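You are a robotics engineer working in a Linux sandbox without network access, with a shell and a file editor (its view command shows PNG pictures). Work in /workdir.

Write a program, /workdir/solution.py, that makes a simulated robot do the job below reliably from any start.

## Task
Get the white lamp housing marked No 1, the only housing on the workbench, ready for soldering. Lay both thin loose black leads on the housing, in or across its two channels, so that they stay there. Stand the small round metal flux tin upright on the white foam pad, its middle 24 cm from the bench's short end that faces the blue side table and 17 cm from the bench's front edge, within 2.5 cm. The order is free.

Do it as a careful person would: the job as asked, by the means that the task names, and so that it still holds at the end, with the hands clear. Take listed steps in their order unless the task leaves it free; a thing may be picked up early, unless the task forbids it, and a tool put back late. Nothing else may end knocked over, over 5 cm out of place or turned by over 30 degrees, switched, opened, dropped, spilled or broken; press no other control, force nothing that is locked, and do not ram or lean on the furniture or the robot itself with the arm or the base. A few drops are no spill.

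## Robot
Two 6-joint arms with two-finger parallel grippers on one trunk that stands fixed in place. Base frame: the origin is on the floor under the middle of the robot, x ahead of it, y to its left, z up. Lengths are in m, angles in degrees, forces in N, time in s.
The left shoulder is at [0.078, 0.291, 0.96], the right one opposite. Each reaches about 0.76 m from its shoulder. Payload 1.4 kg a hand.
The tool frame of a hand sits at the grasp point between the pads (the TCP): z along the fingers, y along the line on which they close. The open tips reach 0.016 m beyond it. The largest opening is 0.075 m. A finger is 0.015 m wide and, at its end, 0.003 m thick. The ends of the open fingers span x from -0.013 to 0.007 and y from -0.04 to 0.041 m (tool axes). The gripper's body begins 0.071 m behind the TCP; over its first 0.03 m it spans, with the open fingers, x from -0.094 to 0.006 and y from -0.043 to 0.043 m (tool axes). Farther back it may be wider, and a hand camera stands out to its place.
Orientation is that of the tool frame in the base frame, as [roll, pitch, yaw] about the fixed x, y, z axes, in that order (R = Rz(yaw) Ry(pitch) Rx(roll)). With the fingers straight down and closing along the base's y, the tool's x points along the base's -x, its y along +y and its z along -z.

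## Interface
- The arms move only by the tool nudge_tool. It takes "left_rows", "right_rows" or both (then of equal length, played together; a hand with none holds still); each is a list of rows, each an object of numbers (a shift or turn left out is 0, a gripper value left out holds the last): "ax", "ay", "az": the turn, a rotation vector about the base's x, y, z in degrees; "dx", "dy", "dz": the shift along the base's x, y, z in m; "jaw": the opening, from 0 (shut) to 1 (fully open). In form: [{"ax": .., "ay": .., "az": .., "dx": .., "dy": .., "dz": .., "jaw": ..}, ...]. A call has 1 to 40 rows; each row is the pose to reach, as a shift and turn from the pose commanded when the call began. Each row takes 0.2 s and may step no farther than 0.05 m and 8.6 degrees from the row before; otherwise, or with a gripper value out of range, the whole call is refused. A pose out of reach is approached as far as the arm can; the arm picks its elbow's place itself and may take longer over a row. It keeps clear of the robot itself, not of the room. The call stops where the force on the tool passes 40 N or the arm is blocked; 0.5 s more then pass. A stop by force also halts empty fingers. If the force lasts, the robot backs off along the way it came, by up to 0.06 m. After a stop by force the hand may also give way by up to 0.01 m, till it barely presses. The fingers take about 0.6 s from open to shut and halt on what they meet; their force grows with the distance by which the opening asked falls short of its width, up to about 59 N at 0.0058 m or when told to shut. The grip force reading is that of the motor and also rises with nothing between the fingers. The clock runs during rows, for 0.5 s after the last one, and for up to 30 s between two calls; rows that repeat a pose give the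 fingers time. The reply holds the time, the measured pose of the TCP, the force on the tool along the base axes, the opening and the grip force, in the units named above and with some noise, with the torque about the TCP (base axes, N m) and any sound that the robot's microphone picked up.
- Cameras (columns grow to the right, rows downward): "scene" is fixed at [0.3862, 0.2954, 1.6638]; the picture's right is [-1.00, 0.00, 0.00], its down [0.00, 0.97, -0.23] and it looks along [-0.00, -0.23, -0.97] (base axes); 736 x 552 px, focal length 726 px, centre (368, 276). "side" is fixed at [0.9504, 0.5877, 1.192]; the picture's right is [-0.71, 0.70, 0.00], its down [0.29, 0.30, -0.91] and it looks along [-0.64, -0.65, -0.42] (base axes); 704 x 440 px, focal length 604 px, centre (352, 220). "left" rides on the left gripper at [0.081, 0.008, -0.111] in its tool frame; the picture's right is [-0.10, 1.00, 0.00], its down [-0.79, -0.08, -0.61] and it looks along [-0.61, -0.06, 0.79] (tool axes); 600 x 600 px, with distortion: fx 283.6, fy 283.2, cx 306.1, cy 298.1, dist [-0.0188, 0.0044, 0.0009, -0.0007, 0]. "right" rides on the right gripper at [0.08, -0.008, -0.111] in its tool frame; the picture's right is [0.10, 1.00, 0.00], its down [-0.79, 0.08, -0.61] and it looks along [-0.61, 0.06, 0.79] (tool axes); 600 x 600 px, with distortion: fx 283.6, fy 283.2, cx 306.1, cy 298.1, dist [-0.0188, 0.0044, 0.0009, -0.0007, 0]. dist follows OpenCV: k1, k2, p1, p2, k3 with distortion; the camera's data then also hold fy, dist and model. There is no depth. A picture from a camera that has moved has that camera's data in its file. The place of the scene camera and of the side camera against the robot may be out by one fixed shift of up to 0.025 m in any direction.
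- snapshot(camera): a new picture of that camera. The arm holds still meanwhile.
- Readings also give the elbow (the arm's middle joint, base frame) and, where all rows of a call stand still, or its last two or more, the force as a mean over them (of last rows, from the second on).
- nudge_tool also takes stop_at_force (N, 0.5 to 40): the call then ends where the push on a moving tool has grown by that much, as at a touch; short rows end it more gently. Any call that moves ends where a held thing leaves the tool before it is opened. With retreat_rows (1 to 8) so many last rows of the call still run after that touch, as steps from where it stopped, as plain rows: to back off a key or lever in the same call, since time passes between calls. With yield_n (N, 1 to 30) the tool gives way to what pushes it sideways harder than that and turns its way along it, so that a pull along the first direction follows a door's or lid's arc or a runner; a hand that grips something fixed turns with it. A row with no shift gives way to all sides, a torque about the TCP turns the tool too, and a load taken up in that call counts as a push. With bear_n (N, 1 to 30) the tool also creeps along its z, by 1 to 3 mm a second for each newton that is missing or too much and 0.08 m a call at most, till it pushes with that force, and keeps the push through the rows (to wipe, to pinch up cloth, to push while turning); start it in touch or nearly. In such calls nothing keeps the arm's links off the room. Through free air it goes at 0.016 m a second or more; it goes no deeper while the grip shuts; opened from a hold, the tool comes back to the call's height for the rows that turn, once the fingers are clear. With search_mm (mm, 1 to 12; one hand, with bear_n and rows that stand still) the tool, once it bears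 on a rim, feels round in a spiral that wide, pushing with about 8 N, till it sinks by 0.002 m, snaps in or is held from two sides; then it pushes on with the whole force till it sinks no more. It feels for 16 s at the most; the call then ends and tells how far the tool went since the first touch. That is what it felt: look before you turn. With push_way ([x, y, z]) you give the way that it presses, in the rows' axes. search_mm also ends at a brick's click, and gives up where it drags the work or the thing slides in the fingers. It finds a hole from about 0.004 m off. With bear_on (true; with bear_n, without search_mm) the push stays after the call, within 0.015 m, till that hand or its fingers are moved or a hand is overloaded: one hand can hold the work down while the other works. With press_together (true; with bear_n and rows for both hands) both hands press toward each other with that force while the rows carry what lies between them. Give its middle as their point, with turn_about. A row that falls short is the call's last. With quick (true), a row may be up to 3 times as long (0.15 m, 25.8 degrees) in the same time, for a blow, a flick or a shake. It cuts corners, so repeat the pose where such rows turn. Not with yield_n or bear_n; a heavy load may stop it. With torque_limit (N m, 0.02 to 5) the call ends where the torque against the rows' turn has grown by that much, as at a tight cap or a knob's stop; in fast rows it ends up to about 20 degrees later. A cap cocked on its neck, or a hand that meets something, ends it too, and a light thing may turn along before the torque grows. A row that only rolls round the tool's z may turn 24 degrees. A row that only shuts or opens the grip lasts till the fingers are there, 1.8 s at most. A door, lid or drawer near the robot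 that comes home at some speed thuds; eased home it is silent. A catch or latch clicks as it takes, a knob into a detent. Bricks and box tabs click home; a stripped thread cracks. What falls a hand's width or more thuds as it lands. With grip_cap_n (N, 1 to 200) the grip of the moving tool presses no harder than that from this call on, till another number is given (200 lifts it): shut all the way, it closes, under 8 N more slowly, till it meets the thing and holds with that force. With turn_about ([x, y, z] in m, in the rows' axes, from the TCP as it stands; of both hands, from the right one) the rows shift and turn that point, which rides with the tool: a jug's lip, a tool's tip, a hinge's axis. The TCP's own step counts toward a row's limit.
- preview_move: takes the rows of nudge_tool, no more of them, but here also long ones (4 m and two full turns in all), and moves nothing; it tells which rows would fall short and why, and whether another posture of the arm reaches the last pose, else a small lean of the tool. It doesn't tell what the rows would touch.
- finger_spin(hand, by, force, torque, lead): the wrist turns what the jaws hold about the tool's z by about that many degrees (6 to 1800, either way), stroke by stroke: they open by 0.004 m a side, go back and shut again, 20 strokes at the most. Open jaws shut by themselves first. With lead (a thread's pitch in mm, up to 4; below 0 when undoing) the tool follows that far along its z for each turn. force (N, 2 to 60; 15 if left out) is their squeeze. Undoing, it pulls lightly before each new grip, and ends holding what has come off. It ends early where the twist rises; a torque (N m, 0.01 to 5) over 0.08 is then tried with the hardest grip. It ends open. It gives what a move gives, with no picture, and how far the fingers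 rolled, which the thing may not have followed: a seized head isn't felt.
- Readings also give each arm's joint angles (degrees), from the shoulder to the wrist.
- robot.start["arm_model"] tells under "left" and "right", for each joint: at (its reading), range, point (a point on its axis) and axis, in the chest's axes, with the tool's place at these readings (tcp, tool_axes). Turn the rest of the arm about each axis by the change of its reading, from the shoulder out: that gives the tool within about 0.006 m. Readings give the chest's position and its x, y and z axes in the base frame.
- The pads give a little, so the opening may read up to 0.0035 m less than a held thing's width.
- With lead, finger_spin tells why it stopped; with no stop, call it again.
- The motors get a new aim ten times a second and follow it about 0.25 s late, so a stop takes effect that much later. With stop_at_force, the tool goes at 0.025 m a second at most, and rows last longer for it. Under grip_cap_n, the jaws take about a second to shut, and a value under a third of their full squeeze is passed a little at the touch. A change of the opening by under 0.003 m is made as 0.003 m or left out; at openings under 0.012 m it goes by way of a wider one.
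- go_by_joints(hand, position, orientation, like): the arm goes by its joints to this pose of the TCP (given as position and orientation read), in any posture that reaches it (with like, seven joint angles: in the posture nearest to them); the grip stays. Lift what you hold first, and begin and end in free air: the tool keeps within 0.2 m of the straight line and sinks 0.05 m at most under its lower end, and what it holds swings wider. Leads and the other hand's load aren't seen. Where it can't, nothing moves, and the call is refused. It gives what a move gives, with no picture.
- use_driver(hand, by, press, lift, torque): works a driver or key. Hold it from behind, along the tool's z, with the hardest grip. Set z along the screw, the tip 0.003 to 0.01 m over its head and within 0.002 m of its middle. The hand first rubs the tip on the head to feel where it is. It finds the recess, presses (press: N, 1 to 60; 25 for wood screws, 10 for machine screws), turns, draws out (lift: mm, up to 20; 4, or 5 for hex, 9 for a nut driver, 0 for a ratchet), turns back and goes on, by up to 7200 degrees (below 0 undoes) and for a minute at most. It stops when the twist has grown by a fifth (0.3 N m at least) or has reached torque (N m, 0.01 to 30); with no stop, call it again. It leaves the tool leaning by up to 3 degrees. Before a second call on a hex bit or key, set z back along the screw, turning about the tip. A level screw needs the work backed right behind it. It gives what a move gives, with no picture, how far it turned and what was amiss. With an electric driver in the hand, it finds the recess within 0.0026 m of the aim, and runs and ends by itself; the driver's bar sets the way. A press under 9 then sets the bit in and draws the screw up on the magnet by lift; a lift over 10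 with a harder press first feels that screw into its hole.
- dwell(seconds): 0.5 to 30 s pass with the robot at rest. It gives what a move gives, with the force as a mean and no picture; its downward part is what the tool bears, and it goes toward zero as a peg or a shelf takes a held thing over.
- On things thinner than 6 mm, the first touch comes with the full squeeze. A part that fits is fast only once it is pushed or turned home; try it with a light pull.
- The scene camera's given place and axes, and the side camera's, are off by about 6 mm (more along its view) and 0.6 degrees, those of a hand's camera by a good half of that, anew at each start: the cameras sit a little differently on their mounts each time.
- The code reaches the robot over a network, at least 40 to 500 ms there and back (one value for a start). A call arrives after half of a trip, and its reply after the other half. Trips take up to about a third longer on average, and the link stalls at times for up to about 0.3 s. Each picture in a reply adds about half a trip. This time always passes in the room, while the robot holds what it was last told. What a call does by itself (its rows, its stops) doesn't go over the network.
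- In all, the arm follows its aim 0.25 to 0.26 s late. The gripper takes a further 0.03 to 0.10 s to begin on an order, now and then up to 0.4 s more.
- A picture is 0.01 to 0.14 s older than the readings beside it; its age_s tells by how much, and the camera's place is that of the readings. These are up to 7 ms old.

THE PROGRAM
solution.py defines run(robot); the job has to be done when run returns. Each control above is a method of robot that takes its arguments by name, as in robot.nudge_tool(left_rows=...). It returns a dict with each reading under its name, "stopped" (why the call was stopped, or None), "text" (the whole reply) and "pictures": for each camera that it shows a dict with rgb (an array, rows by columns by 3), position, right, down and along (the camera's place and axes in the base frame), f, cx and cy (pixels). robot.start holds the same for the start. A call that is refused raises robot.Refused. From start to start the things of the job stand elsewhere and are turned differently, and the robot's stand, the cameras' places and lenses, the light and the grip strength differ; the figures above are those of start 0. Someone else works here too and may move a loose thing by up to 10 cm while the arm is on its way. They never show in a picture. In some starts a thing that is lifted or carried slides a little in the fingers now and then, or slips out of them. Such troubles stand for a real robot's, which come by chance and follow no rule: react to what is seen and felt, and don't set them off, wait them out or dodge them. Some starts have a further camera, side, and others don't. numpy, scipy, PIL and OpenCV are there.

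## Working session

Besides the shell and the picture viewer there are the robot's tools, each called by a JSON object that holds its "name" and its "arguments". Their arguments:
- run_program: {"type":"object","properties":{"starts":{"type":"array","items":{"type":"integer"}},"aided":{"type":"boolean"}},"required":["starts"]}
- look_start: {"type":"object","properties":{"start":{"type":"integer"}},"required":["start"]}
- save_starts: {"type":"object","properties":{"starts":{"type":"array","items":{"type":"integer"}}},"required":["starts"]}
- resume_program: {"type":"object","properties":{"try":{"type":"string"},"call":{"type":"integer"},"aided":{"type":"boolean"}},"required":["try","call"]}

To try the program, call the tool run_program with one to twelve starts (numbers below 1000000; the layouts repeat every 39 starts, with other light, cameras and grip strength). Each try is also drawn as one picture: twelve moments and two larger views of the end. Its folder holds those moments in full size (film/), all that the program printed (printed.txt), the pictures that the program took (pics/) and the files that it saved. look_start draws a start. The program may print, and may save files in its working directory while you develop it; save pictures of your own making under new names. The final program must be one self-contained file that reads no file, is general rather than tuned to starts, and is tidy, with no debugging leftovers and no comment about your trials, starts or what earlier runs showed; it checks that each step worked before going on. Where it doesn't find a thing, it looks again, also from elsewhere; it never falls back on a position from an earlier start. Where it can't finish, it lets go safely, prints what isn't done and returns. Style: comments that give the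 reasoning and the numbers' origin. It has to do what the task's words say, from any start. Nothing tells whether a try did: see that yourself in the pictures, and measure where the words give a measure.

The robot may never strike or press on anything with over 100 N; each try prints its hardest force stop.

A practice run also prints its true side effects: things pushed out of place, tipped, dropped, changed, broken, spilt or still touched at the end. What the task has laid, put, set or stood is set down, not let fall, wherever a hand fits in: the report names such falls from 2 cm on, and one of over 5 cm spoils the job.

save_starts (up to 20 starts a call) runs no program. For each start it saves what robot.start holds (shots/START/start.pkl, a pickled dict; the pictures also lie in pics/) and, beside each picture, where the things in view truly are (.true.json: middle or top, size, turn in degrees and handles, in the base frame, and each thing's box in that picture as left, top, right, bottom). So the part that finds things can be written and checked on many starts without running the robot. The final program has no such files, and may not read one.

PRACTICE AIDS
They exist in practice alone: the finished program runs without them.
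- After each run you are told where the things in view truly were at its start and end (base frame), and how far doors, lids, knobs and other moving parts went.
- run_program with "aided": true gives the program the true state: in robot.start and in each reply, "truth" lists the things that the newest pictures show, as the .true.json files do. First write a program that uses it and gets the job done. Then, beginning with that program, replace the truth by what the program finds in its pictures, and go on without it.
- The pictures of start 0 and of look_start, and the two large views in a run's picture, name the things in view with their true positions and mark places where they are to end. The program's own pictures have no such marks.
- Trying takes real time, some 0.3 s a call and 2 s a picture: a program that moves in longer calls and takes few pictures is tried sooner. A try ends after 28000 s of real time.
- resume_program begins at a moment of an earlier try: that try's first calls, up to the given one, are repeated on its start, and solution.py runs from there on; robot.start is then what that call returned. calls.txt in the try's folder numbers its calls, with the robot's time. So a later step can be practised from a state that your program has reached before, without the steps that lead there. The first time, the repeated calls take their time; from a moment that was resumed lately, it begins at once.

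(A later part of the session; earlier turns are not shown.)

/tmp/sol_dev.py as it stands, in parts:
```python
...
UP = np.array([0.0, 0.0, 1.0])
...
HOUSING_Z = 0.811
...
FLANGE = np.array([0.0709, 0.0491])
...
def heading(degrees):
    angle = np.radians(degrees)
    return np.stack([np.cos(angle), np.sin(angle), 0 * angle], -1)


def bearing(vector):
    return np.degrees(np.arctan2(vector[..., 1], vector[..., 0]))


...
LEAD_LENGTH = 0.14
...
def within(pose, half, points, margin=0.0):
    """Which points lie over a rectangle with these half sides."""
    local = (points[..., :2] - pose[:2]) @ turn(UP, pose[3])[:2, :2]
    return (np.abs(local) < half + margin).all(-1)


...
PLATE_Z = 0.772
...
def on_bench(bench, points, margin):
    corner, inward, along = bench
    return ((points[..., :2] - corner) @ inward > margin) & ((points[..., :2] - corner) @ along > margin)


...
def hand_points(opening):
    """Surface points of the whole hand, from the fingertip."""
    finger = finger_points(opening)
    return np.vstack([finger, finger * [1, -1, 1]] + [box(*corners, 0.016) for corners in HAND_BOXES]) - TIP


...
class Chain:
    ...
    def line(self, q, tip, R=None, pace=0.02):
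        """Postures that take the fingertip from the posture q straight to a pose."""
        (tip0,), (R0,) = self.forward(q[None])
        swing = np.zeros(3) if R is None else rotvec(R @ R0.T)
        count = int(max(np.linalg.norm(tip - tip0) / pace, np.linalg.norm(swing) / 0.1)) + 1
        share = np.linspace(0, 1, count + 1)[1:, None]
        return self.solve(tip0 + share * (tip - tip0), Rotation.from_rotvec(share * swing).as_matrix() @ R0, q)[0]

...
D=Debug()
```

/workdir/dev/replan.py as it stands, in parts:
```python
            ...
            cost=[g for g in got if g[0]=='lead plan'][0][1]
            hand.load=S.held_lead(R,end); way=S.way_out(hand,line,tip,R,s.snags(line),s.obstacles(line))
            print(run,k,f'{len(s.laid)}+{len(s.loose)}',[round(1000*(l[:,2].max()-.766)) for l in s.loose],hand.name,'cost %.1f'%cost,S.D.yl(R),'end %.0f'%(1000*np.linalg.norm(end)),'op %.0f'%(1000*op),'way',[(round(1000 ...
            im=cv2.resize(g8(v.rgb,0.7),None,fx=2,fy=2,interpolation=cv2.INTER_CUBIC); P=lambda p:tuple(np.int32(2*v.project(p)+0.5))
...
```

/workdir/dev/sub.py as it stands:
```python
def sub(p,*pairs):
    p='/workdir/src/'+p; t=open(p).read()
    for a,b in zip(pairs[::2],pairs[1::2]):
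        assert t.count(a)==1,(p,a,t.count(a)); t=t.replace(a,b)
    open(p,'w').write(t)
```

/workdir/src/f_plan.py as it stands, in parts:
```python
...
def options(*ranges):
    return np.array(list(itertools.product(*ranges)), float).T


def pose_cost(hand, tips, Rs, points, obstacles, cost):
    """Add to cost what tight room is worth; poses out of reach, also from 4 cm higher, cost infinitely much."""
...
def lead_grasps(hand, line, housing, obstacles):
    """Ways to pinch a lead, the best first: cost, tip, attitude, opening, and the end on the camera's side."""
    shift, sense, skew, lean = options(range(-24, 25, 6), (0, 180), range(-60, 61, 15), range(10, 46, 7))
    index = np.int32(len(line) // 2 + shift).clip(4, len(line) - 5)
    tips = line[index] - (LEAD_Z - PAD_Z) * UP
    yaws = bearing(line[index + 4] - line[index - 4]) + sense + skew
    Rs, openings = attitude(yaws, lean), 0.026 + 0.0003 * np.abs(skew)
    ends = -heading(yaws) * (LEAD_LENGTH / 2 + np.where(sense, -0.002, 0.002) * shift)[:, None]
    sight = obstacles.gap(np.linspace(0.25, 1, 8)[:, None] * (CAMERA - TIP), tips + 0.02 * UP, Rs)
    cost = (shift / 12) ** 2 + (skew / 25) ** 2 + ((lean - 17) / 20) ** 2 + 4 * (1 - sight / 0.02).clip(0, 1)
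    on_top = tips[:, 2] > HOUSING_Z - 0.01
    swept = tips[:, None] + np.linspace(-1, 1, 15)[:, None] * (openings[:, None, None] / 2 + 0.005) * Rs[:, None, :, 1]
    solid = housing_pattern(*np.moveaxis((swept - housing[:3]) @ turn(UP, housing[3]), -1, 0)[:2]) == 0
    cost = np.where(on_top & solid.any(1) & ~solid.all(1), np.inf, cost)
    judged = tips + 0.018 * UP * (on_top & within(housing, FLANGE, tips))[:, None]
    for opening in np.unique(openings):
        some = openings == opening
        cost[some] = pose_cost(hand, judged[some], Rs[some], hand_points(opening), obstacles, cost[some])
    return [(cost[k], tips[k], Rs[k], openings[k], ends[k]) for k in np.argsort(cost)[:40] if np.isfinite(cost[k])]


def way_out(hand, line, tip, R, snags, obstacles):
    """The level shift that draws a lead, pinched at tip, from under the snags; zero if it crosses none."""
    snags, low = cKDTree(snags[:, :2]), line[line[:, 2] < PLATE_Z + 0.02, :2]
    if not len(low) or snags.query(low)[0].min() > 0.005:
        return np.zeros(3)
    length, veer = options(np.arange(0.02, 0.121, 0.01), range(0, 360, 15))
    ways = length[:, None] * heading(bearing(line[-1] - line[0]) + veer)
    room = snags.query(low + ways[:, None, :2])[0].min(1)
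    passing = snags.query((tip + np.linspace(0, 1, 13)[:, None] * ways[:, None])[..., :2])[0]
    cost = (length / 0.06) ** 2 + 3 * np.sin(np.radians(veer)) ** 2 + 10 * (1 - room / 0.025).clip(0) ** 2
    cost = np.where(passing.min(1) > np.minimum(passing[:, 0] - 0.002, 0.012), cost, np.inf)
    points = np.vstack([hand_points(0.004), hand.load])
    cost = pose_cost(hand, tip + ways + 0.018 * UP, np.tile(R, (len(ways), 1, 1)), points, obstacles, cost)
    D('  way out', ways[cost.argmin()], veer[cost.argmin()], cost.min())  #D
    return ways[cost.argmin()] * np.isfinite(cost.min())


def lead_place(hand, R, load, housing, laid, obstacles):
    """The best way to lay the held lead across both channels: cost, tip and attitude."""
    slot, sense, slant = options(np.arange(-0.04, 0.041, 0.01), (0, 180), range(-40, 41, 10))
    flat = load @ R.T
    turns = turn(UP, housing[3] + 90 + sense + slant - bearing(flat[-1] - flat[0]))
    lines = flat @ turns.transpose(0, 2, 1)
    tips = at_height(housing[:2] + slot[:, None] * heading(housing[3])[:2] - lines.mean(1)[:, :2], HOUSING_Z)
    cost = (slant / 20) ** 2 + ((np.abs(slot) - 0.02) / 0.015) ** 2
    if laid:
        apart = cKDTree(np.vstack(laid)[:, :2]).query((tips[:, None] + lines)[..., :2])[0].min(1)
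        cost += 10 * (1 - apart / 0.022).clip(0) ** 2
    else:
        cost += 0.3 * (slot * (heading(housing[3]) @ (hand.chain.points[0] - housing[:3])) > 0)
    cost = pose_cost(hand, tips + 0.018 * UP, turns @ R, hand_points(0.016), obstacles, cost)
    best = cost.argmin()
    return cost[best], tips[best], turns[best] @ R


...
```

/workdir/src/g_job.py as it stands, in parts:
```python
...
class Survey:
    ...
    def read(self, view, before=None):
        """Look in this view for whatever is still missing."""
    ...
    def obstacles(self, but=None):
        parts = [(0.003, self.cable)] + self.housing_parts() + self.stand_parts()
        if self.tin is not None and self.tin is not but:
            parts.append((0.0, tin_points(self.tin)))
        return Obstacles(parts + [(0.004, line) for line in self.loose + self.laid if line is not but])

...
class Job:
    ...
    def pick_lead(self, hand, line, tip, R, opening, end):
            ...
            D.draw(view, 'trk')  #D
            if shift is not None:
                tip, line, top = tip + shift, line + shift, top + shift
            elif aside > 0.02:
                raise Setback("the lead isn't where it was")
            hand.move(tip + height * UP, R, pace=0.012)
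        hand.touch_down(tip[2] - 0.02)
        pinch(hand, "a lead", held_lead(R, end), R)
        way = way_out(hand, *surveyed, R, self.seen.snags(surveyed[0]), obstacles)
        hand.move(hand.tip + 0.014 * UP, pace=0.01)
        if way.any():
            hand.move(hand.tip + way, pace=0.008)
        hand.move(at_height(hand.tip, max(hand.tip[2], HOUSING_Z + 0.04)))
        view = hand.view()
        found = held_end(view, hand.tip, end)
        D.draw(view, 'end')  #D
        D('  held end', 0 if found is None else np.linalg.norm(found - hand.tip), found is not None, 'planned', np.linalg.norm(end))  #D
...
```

View /workdir/view/a.png

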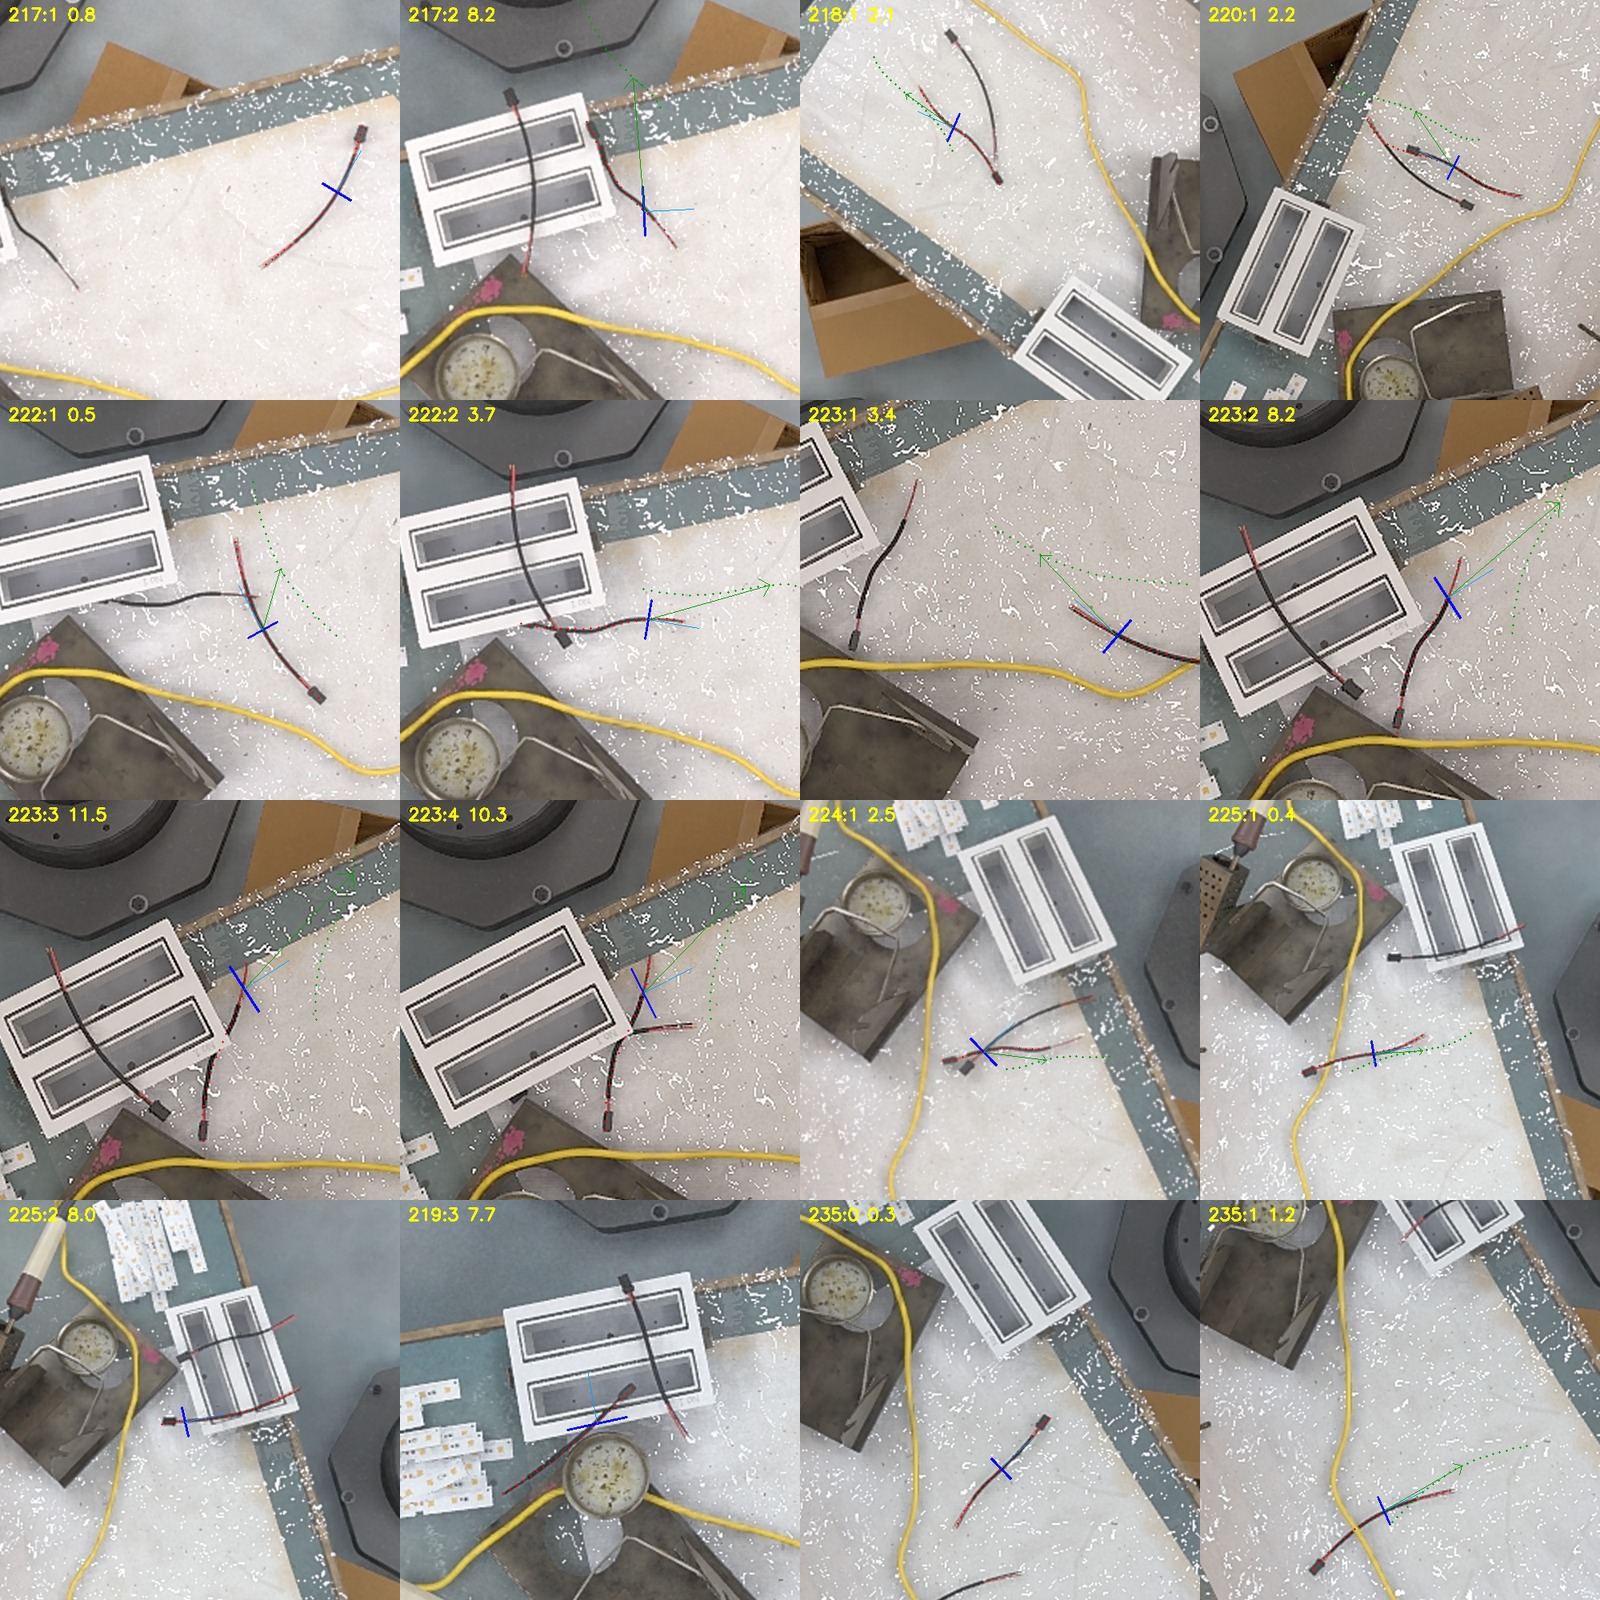

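```bash
cd /workdir/dev; cat > /tmp/e2.py <<'EOF'
from sub import sub
t=open('/workdir/src/f_plan.py').read()
old=t[t.index('def way_out('):t.index('def lead_place(')]
new='''def way_out(hand, line, tip, R, seen):
    """The level shift that draws a lead, pinched at tip, from under whatever may lie over it; zero if nothing does."""
    snags, lead = cKDTree(seen.snags(line)[:, :2]), np.vstack([line, tip + hand.load @ R.T])[:, :2]
    if line[:, 2].max() > PLATE_Z + 0.02 or snags.query(lead)[0].min() > 0.005:
        return np.zeros(3)
    length, veer = options(np.arange(0.02, 0.121, 0.01), range(0, 360, 15))
    ways = length[:, None] * heading(bearing(R[:, 0]) + veer)
    room = snags.query(lead + ways[:, None, :2])[0].min(1)
    passing = snags.query((tip + np.linspace(0, 1, 13)[:, None] * ways[:, None])[..., :2])[0]
    cost = (length / 0.06) ** 2 + 3 * np.sin(np.radians(veer)) ** 2 + 10 * (1 - room / 0.02).clip(0) ** 2
    free = (passing.min(1) > np.minimum(passing[:, 0] - 0.002, 0.012)) & on_bench(seen.bench, tip + ways, 0.05)
    cost = pose_cost(hand, tip + ways + 0.018 * UP, np.tile(R, (len(ways), 1, 1)), hand_points(0.004),
                     seen.obstacles(line), np.where(free, cost, np.inf))
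    D('  way out', ways[cost.argmin()], veer[cost.argmin()], cost.min())  #D
    return ways[cost.argmin()] * np.isfinite(cost.min())


'''
sub('f_plan.py',old,new,
'''    on_top = tips[:, 2] > HOUSING_Z - 0.01
''','''    on_top = tips[:, 2] > HOUSING_Z - 0.01
    swung = (tips + ends)[:, None] + np.linspace(0, LEAD_LENGTH, 15)[:, None] * heading(yaws)[:, None]
    cost += 1.5 * ~on_top * within(housing, FLANGE, swung, -0.003).sum(1)
''')
sub('g_job.py','way_out(hand, *surveyed, R, self.seen.snags(surveyed[0]), obstacles)','way_out(hand, *surveyed, R, self.seen)')
EOF
PYTHONPATH=. python3 /tmp/e2.py
sed -i 's/S.way_out(hand,line,tip,R,s.snags(line),s.obstacles(line))/S.way_out(hand,line,tip,R,s)/; s/round(g\[3\],1)/round(float(g[3]),1)/' replan.py
python3 replan.py 022_start217:2 022_start218:1 022_start220:1 022_start222:1,2 022_start223:1,2,3,4 022_start224:1 022_start225:1 023_start235:1
```

```text
022_start217 2 1+1 [0] left cost 10.9 (-86, 45) end 46 op 44 way [(50, 330, 1.4)] 1s
022_start218 1 0+2 [0, 0] left cost 2.1 (-77, 38) end 58 op 30 way [(60, 0, 1.0)] 2s
022_start220 1 0+2 [0, 0] left cost 2.2 (-1, 17) end 82 op 26 way [(20, 210, 1.5)] 2s
022_start222 1 0+2 [0, 0] left cost 0.5 (17, 17) end 70 op 26 way [(50, 315, 2.2)] 3s
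022_start222 2 1+1 [0] left cost 3.8 (-96, 38) end 34 op 26 way [(70, 345, 1.6)] 2s
022_start223 1 0+2 [0, 10] left cost 3.4 (24, 31) end 34 op 30 way [(80, 345, 2.0)] 3s
022_start223 2 1+1 [0] left cost 8.2 (-44, 45) end 22 op 26 way [(50, 330, 1.6)] 1s
022_start223 3 1+1 [0] left cost 13.8 (-37, 45) end 22 op 26 way [(50, 315, 2.5)] 2s
022_start223 4 0+1 [0] left cost 12.2 (-35, 45) end 22 op 26 way [(50, 315, 2.5)] 1s
022_start224 1 0+2 [0, 0] left cost 2.5 (23, 17) end 82 op 35 way [(40, 225, 1.9)] 2s
022_start225 1 0+2 [49, 0] left cost 0.4 (-4, 24) end 58 op 26 way [(60, 0, 1.0)] 2s
023_start235 1 1+1 [0] left cost 1.2 (-5, 31) end 58 op 26 way [(80, 0, 1.8)] 1s
```

View /workdir/view/a.png

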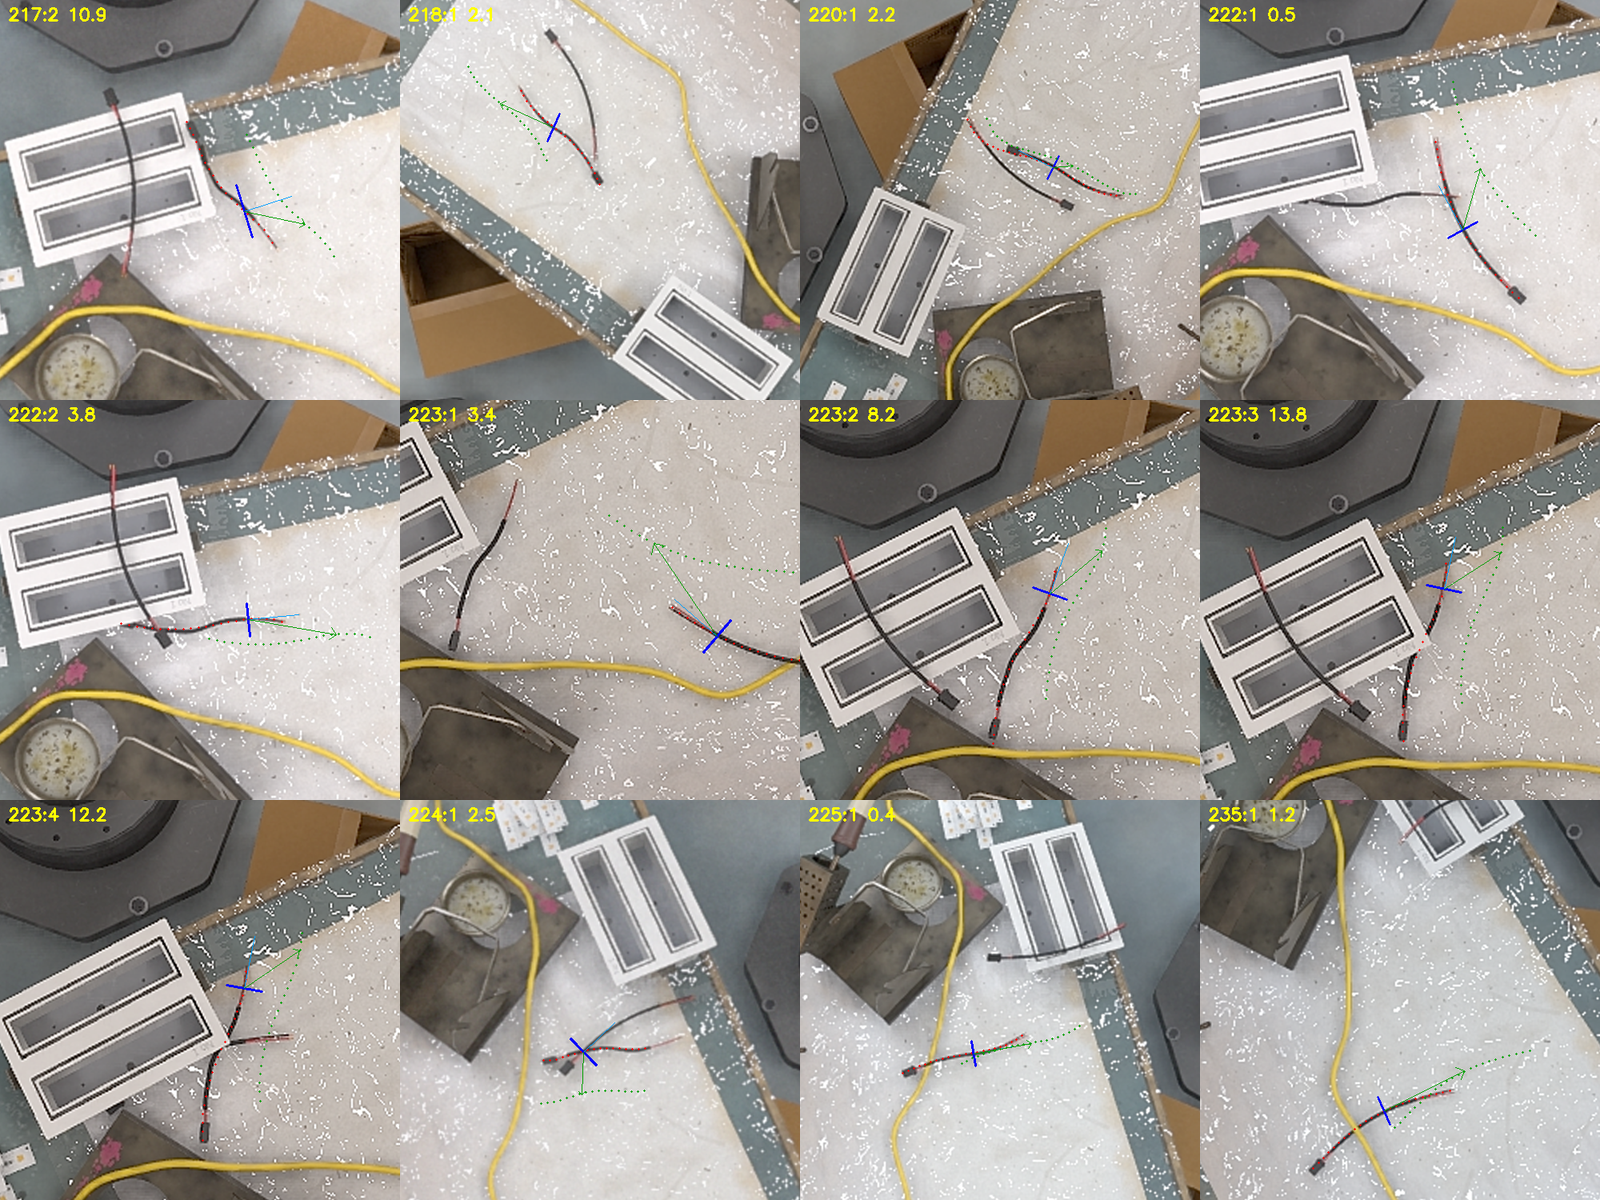

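```bash
cd /workdir/dev; cat > /tmp/e3.py <<'EOF'
from sub import sub
sub('f_plan.py','''        cost[some] = pose_cost(hand, judged[some], Rs[some], hand_points(opening), obstacles, cost[some])
''','''        points = np.vstack([hand_points(opening), np.zeros(3)])
        cost[some] = pose_cost(hand, judged[some], Rs[some], points, obstacles, cost[some])
''')
EOF
PYTHONPATH=. python3 /tmp/e3.py; python3 replan.py 022_start224:1 022_start222:1 022_start225:2 '023_*:0'; cd ..; python3 dev/build.py; echo "D.drops={'lead':[(0.3,0.8),(0,0),(0.3,0.8)]}" >> solution.py
```

```text
022_start224 1 0+2 [0, 0] left cost 6.4 (16, 17) end 70 op 35 way [(70, 330, 2.1)] 2s
022_start222 1 0+2 [0, 0] left cost 0.5 (17, 17) end 70 op 26 way [(50, 315, 2.2)] 3s
022_start225 2 1+1 [49] left cost 8.0 (-2, 17) end 118 op 30 way [] 1s
023_start226 0 0+2 [0, 0] left cost 0.0 (-16, 17) end 70 op 26 way [] 1s
023_start227 0 0+2 [0, 0] left cost 0.3 (-28, 17) end 70 op 26 way [] 2s
023_start228 0 0+2 [0, 0] left cost 0.8 (13, 24) end 58 op 26 way [] 2s
023_start229 0 0+2 [0, 0] left cost 0.7 (-24, 24) end 58 op 26 way [] 2s
023_start230 0 0+2 [0, 0] left cost 1.4 (-29, 38) end 70 op 26 way [(50, 0, 0.7)] 2s
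023_start231 0 0+2 [0, 0] left cost 1.4 (-32, 31) end 58 op 26 way [] 4s
023_start232 0 0+2 [0, 0] left cost 0.3 (-3, 17) end 70 op 26 way [] 2s
023_start233 0 0+2 [0, 0] left cost 1.3 (-29, 31) end 58 op 26 way [] 3s
023_start234 0 0+2 [0, 0] left cost 0.4 (19, 24) end 70 op 26 way [] 1s
023_start235 0 0+2 [0, 0] left cost 0.3 (14, 17) end 70 op 26 way [] 1s
023_start236 0 0+2 [0, 0] left cost 1.3 (1, 31) end 58 op 26 way [] 3s
023_start237 0 0+2 [0, 0] left cost 0.3 (-16, 17) end 70 op 26 way [] 2s
1364 lines
```

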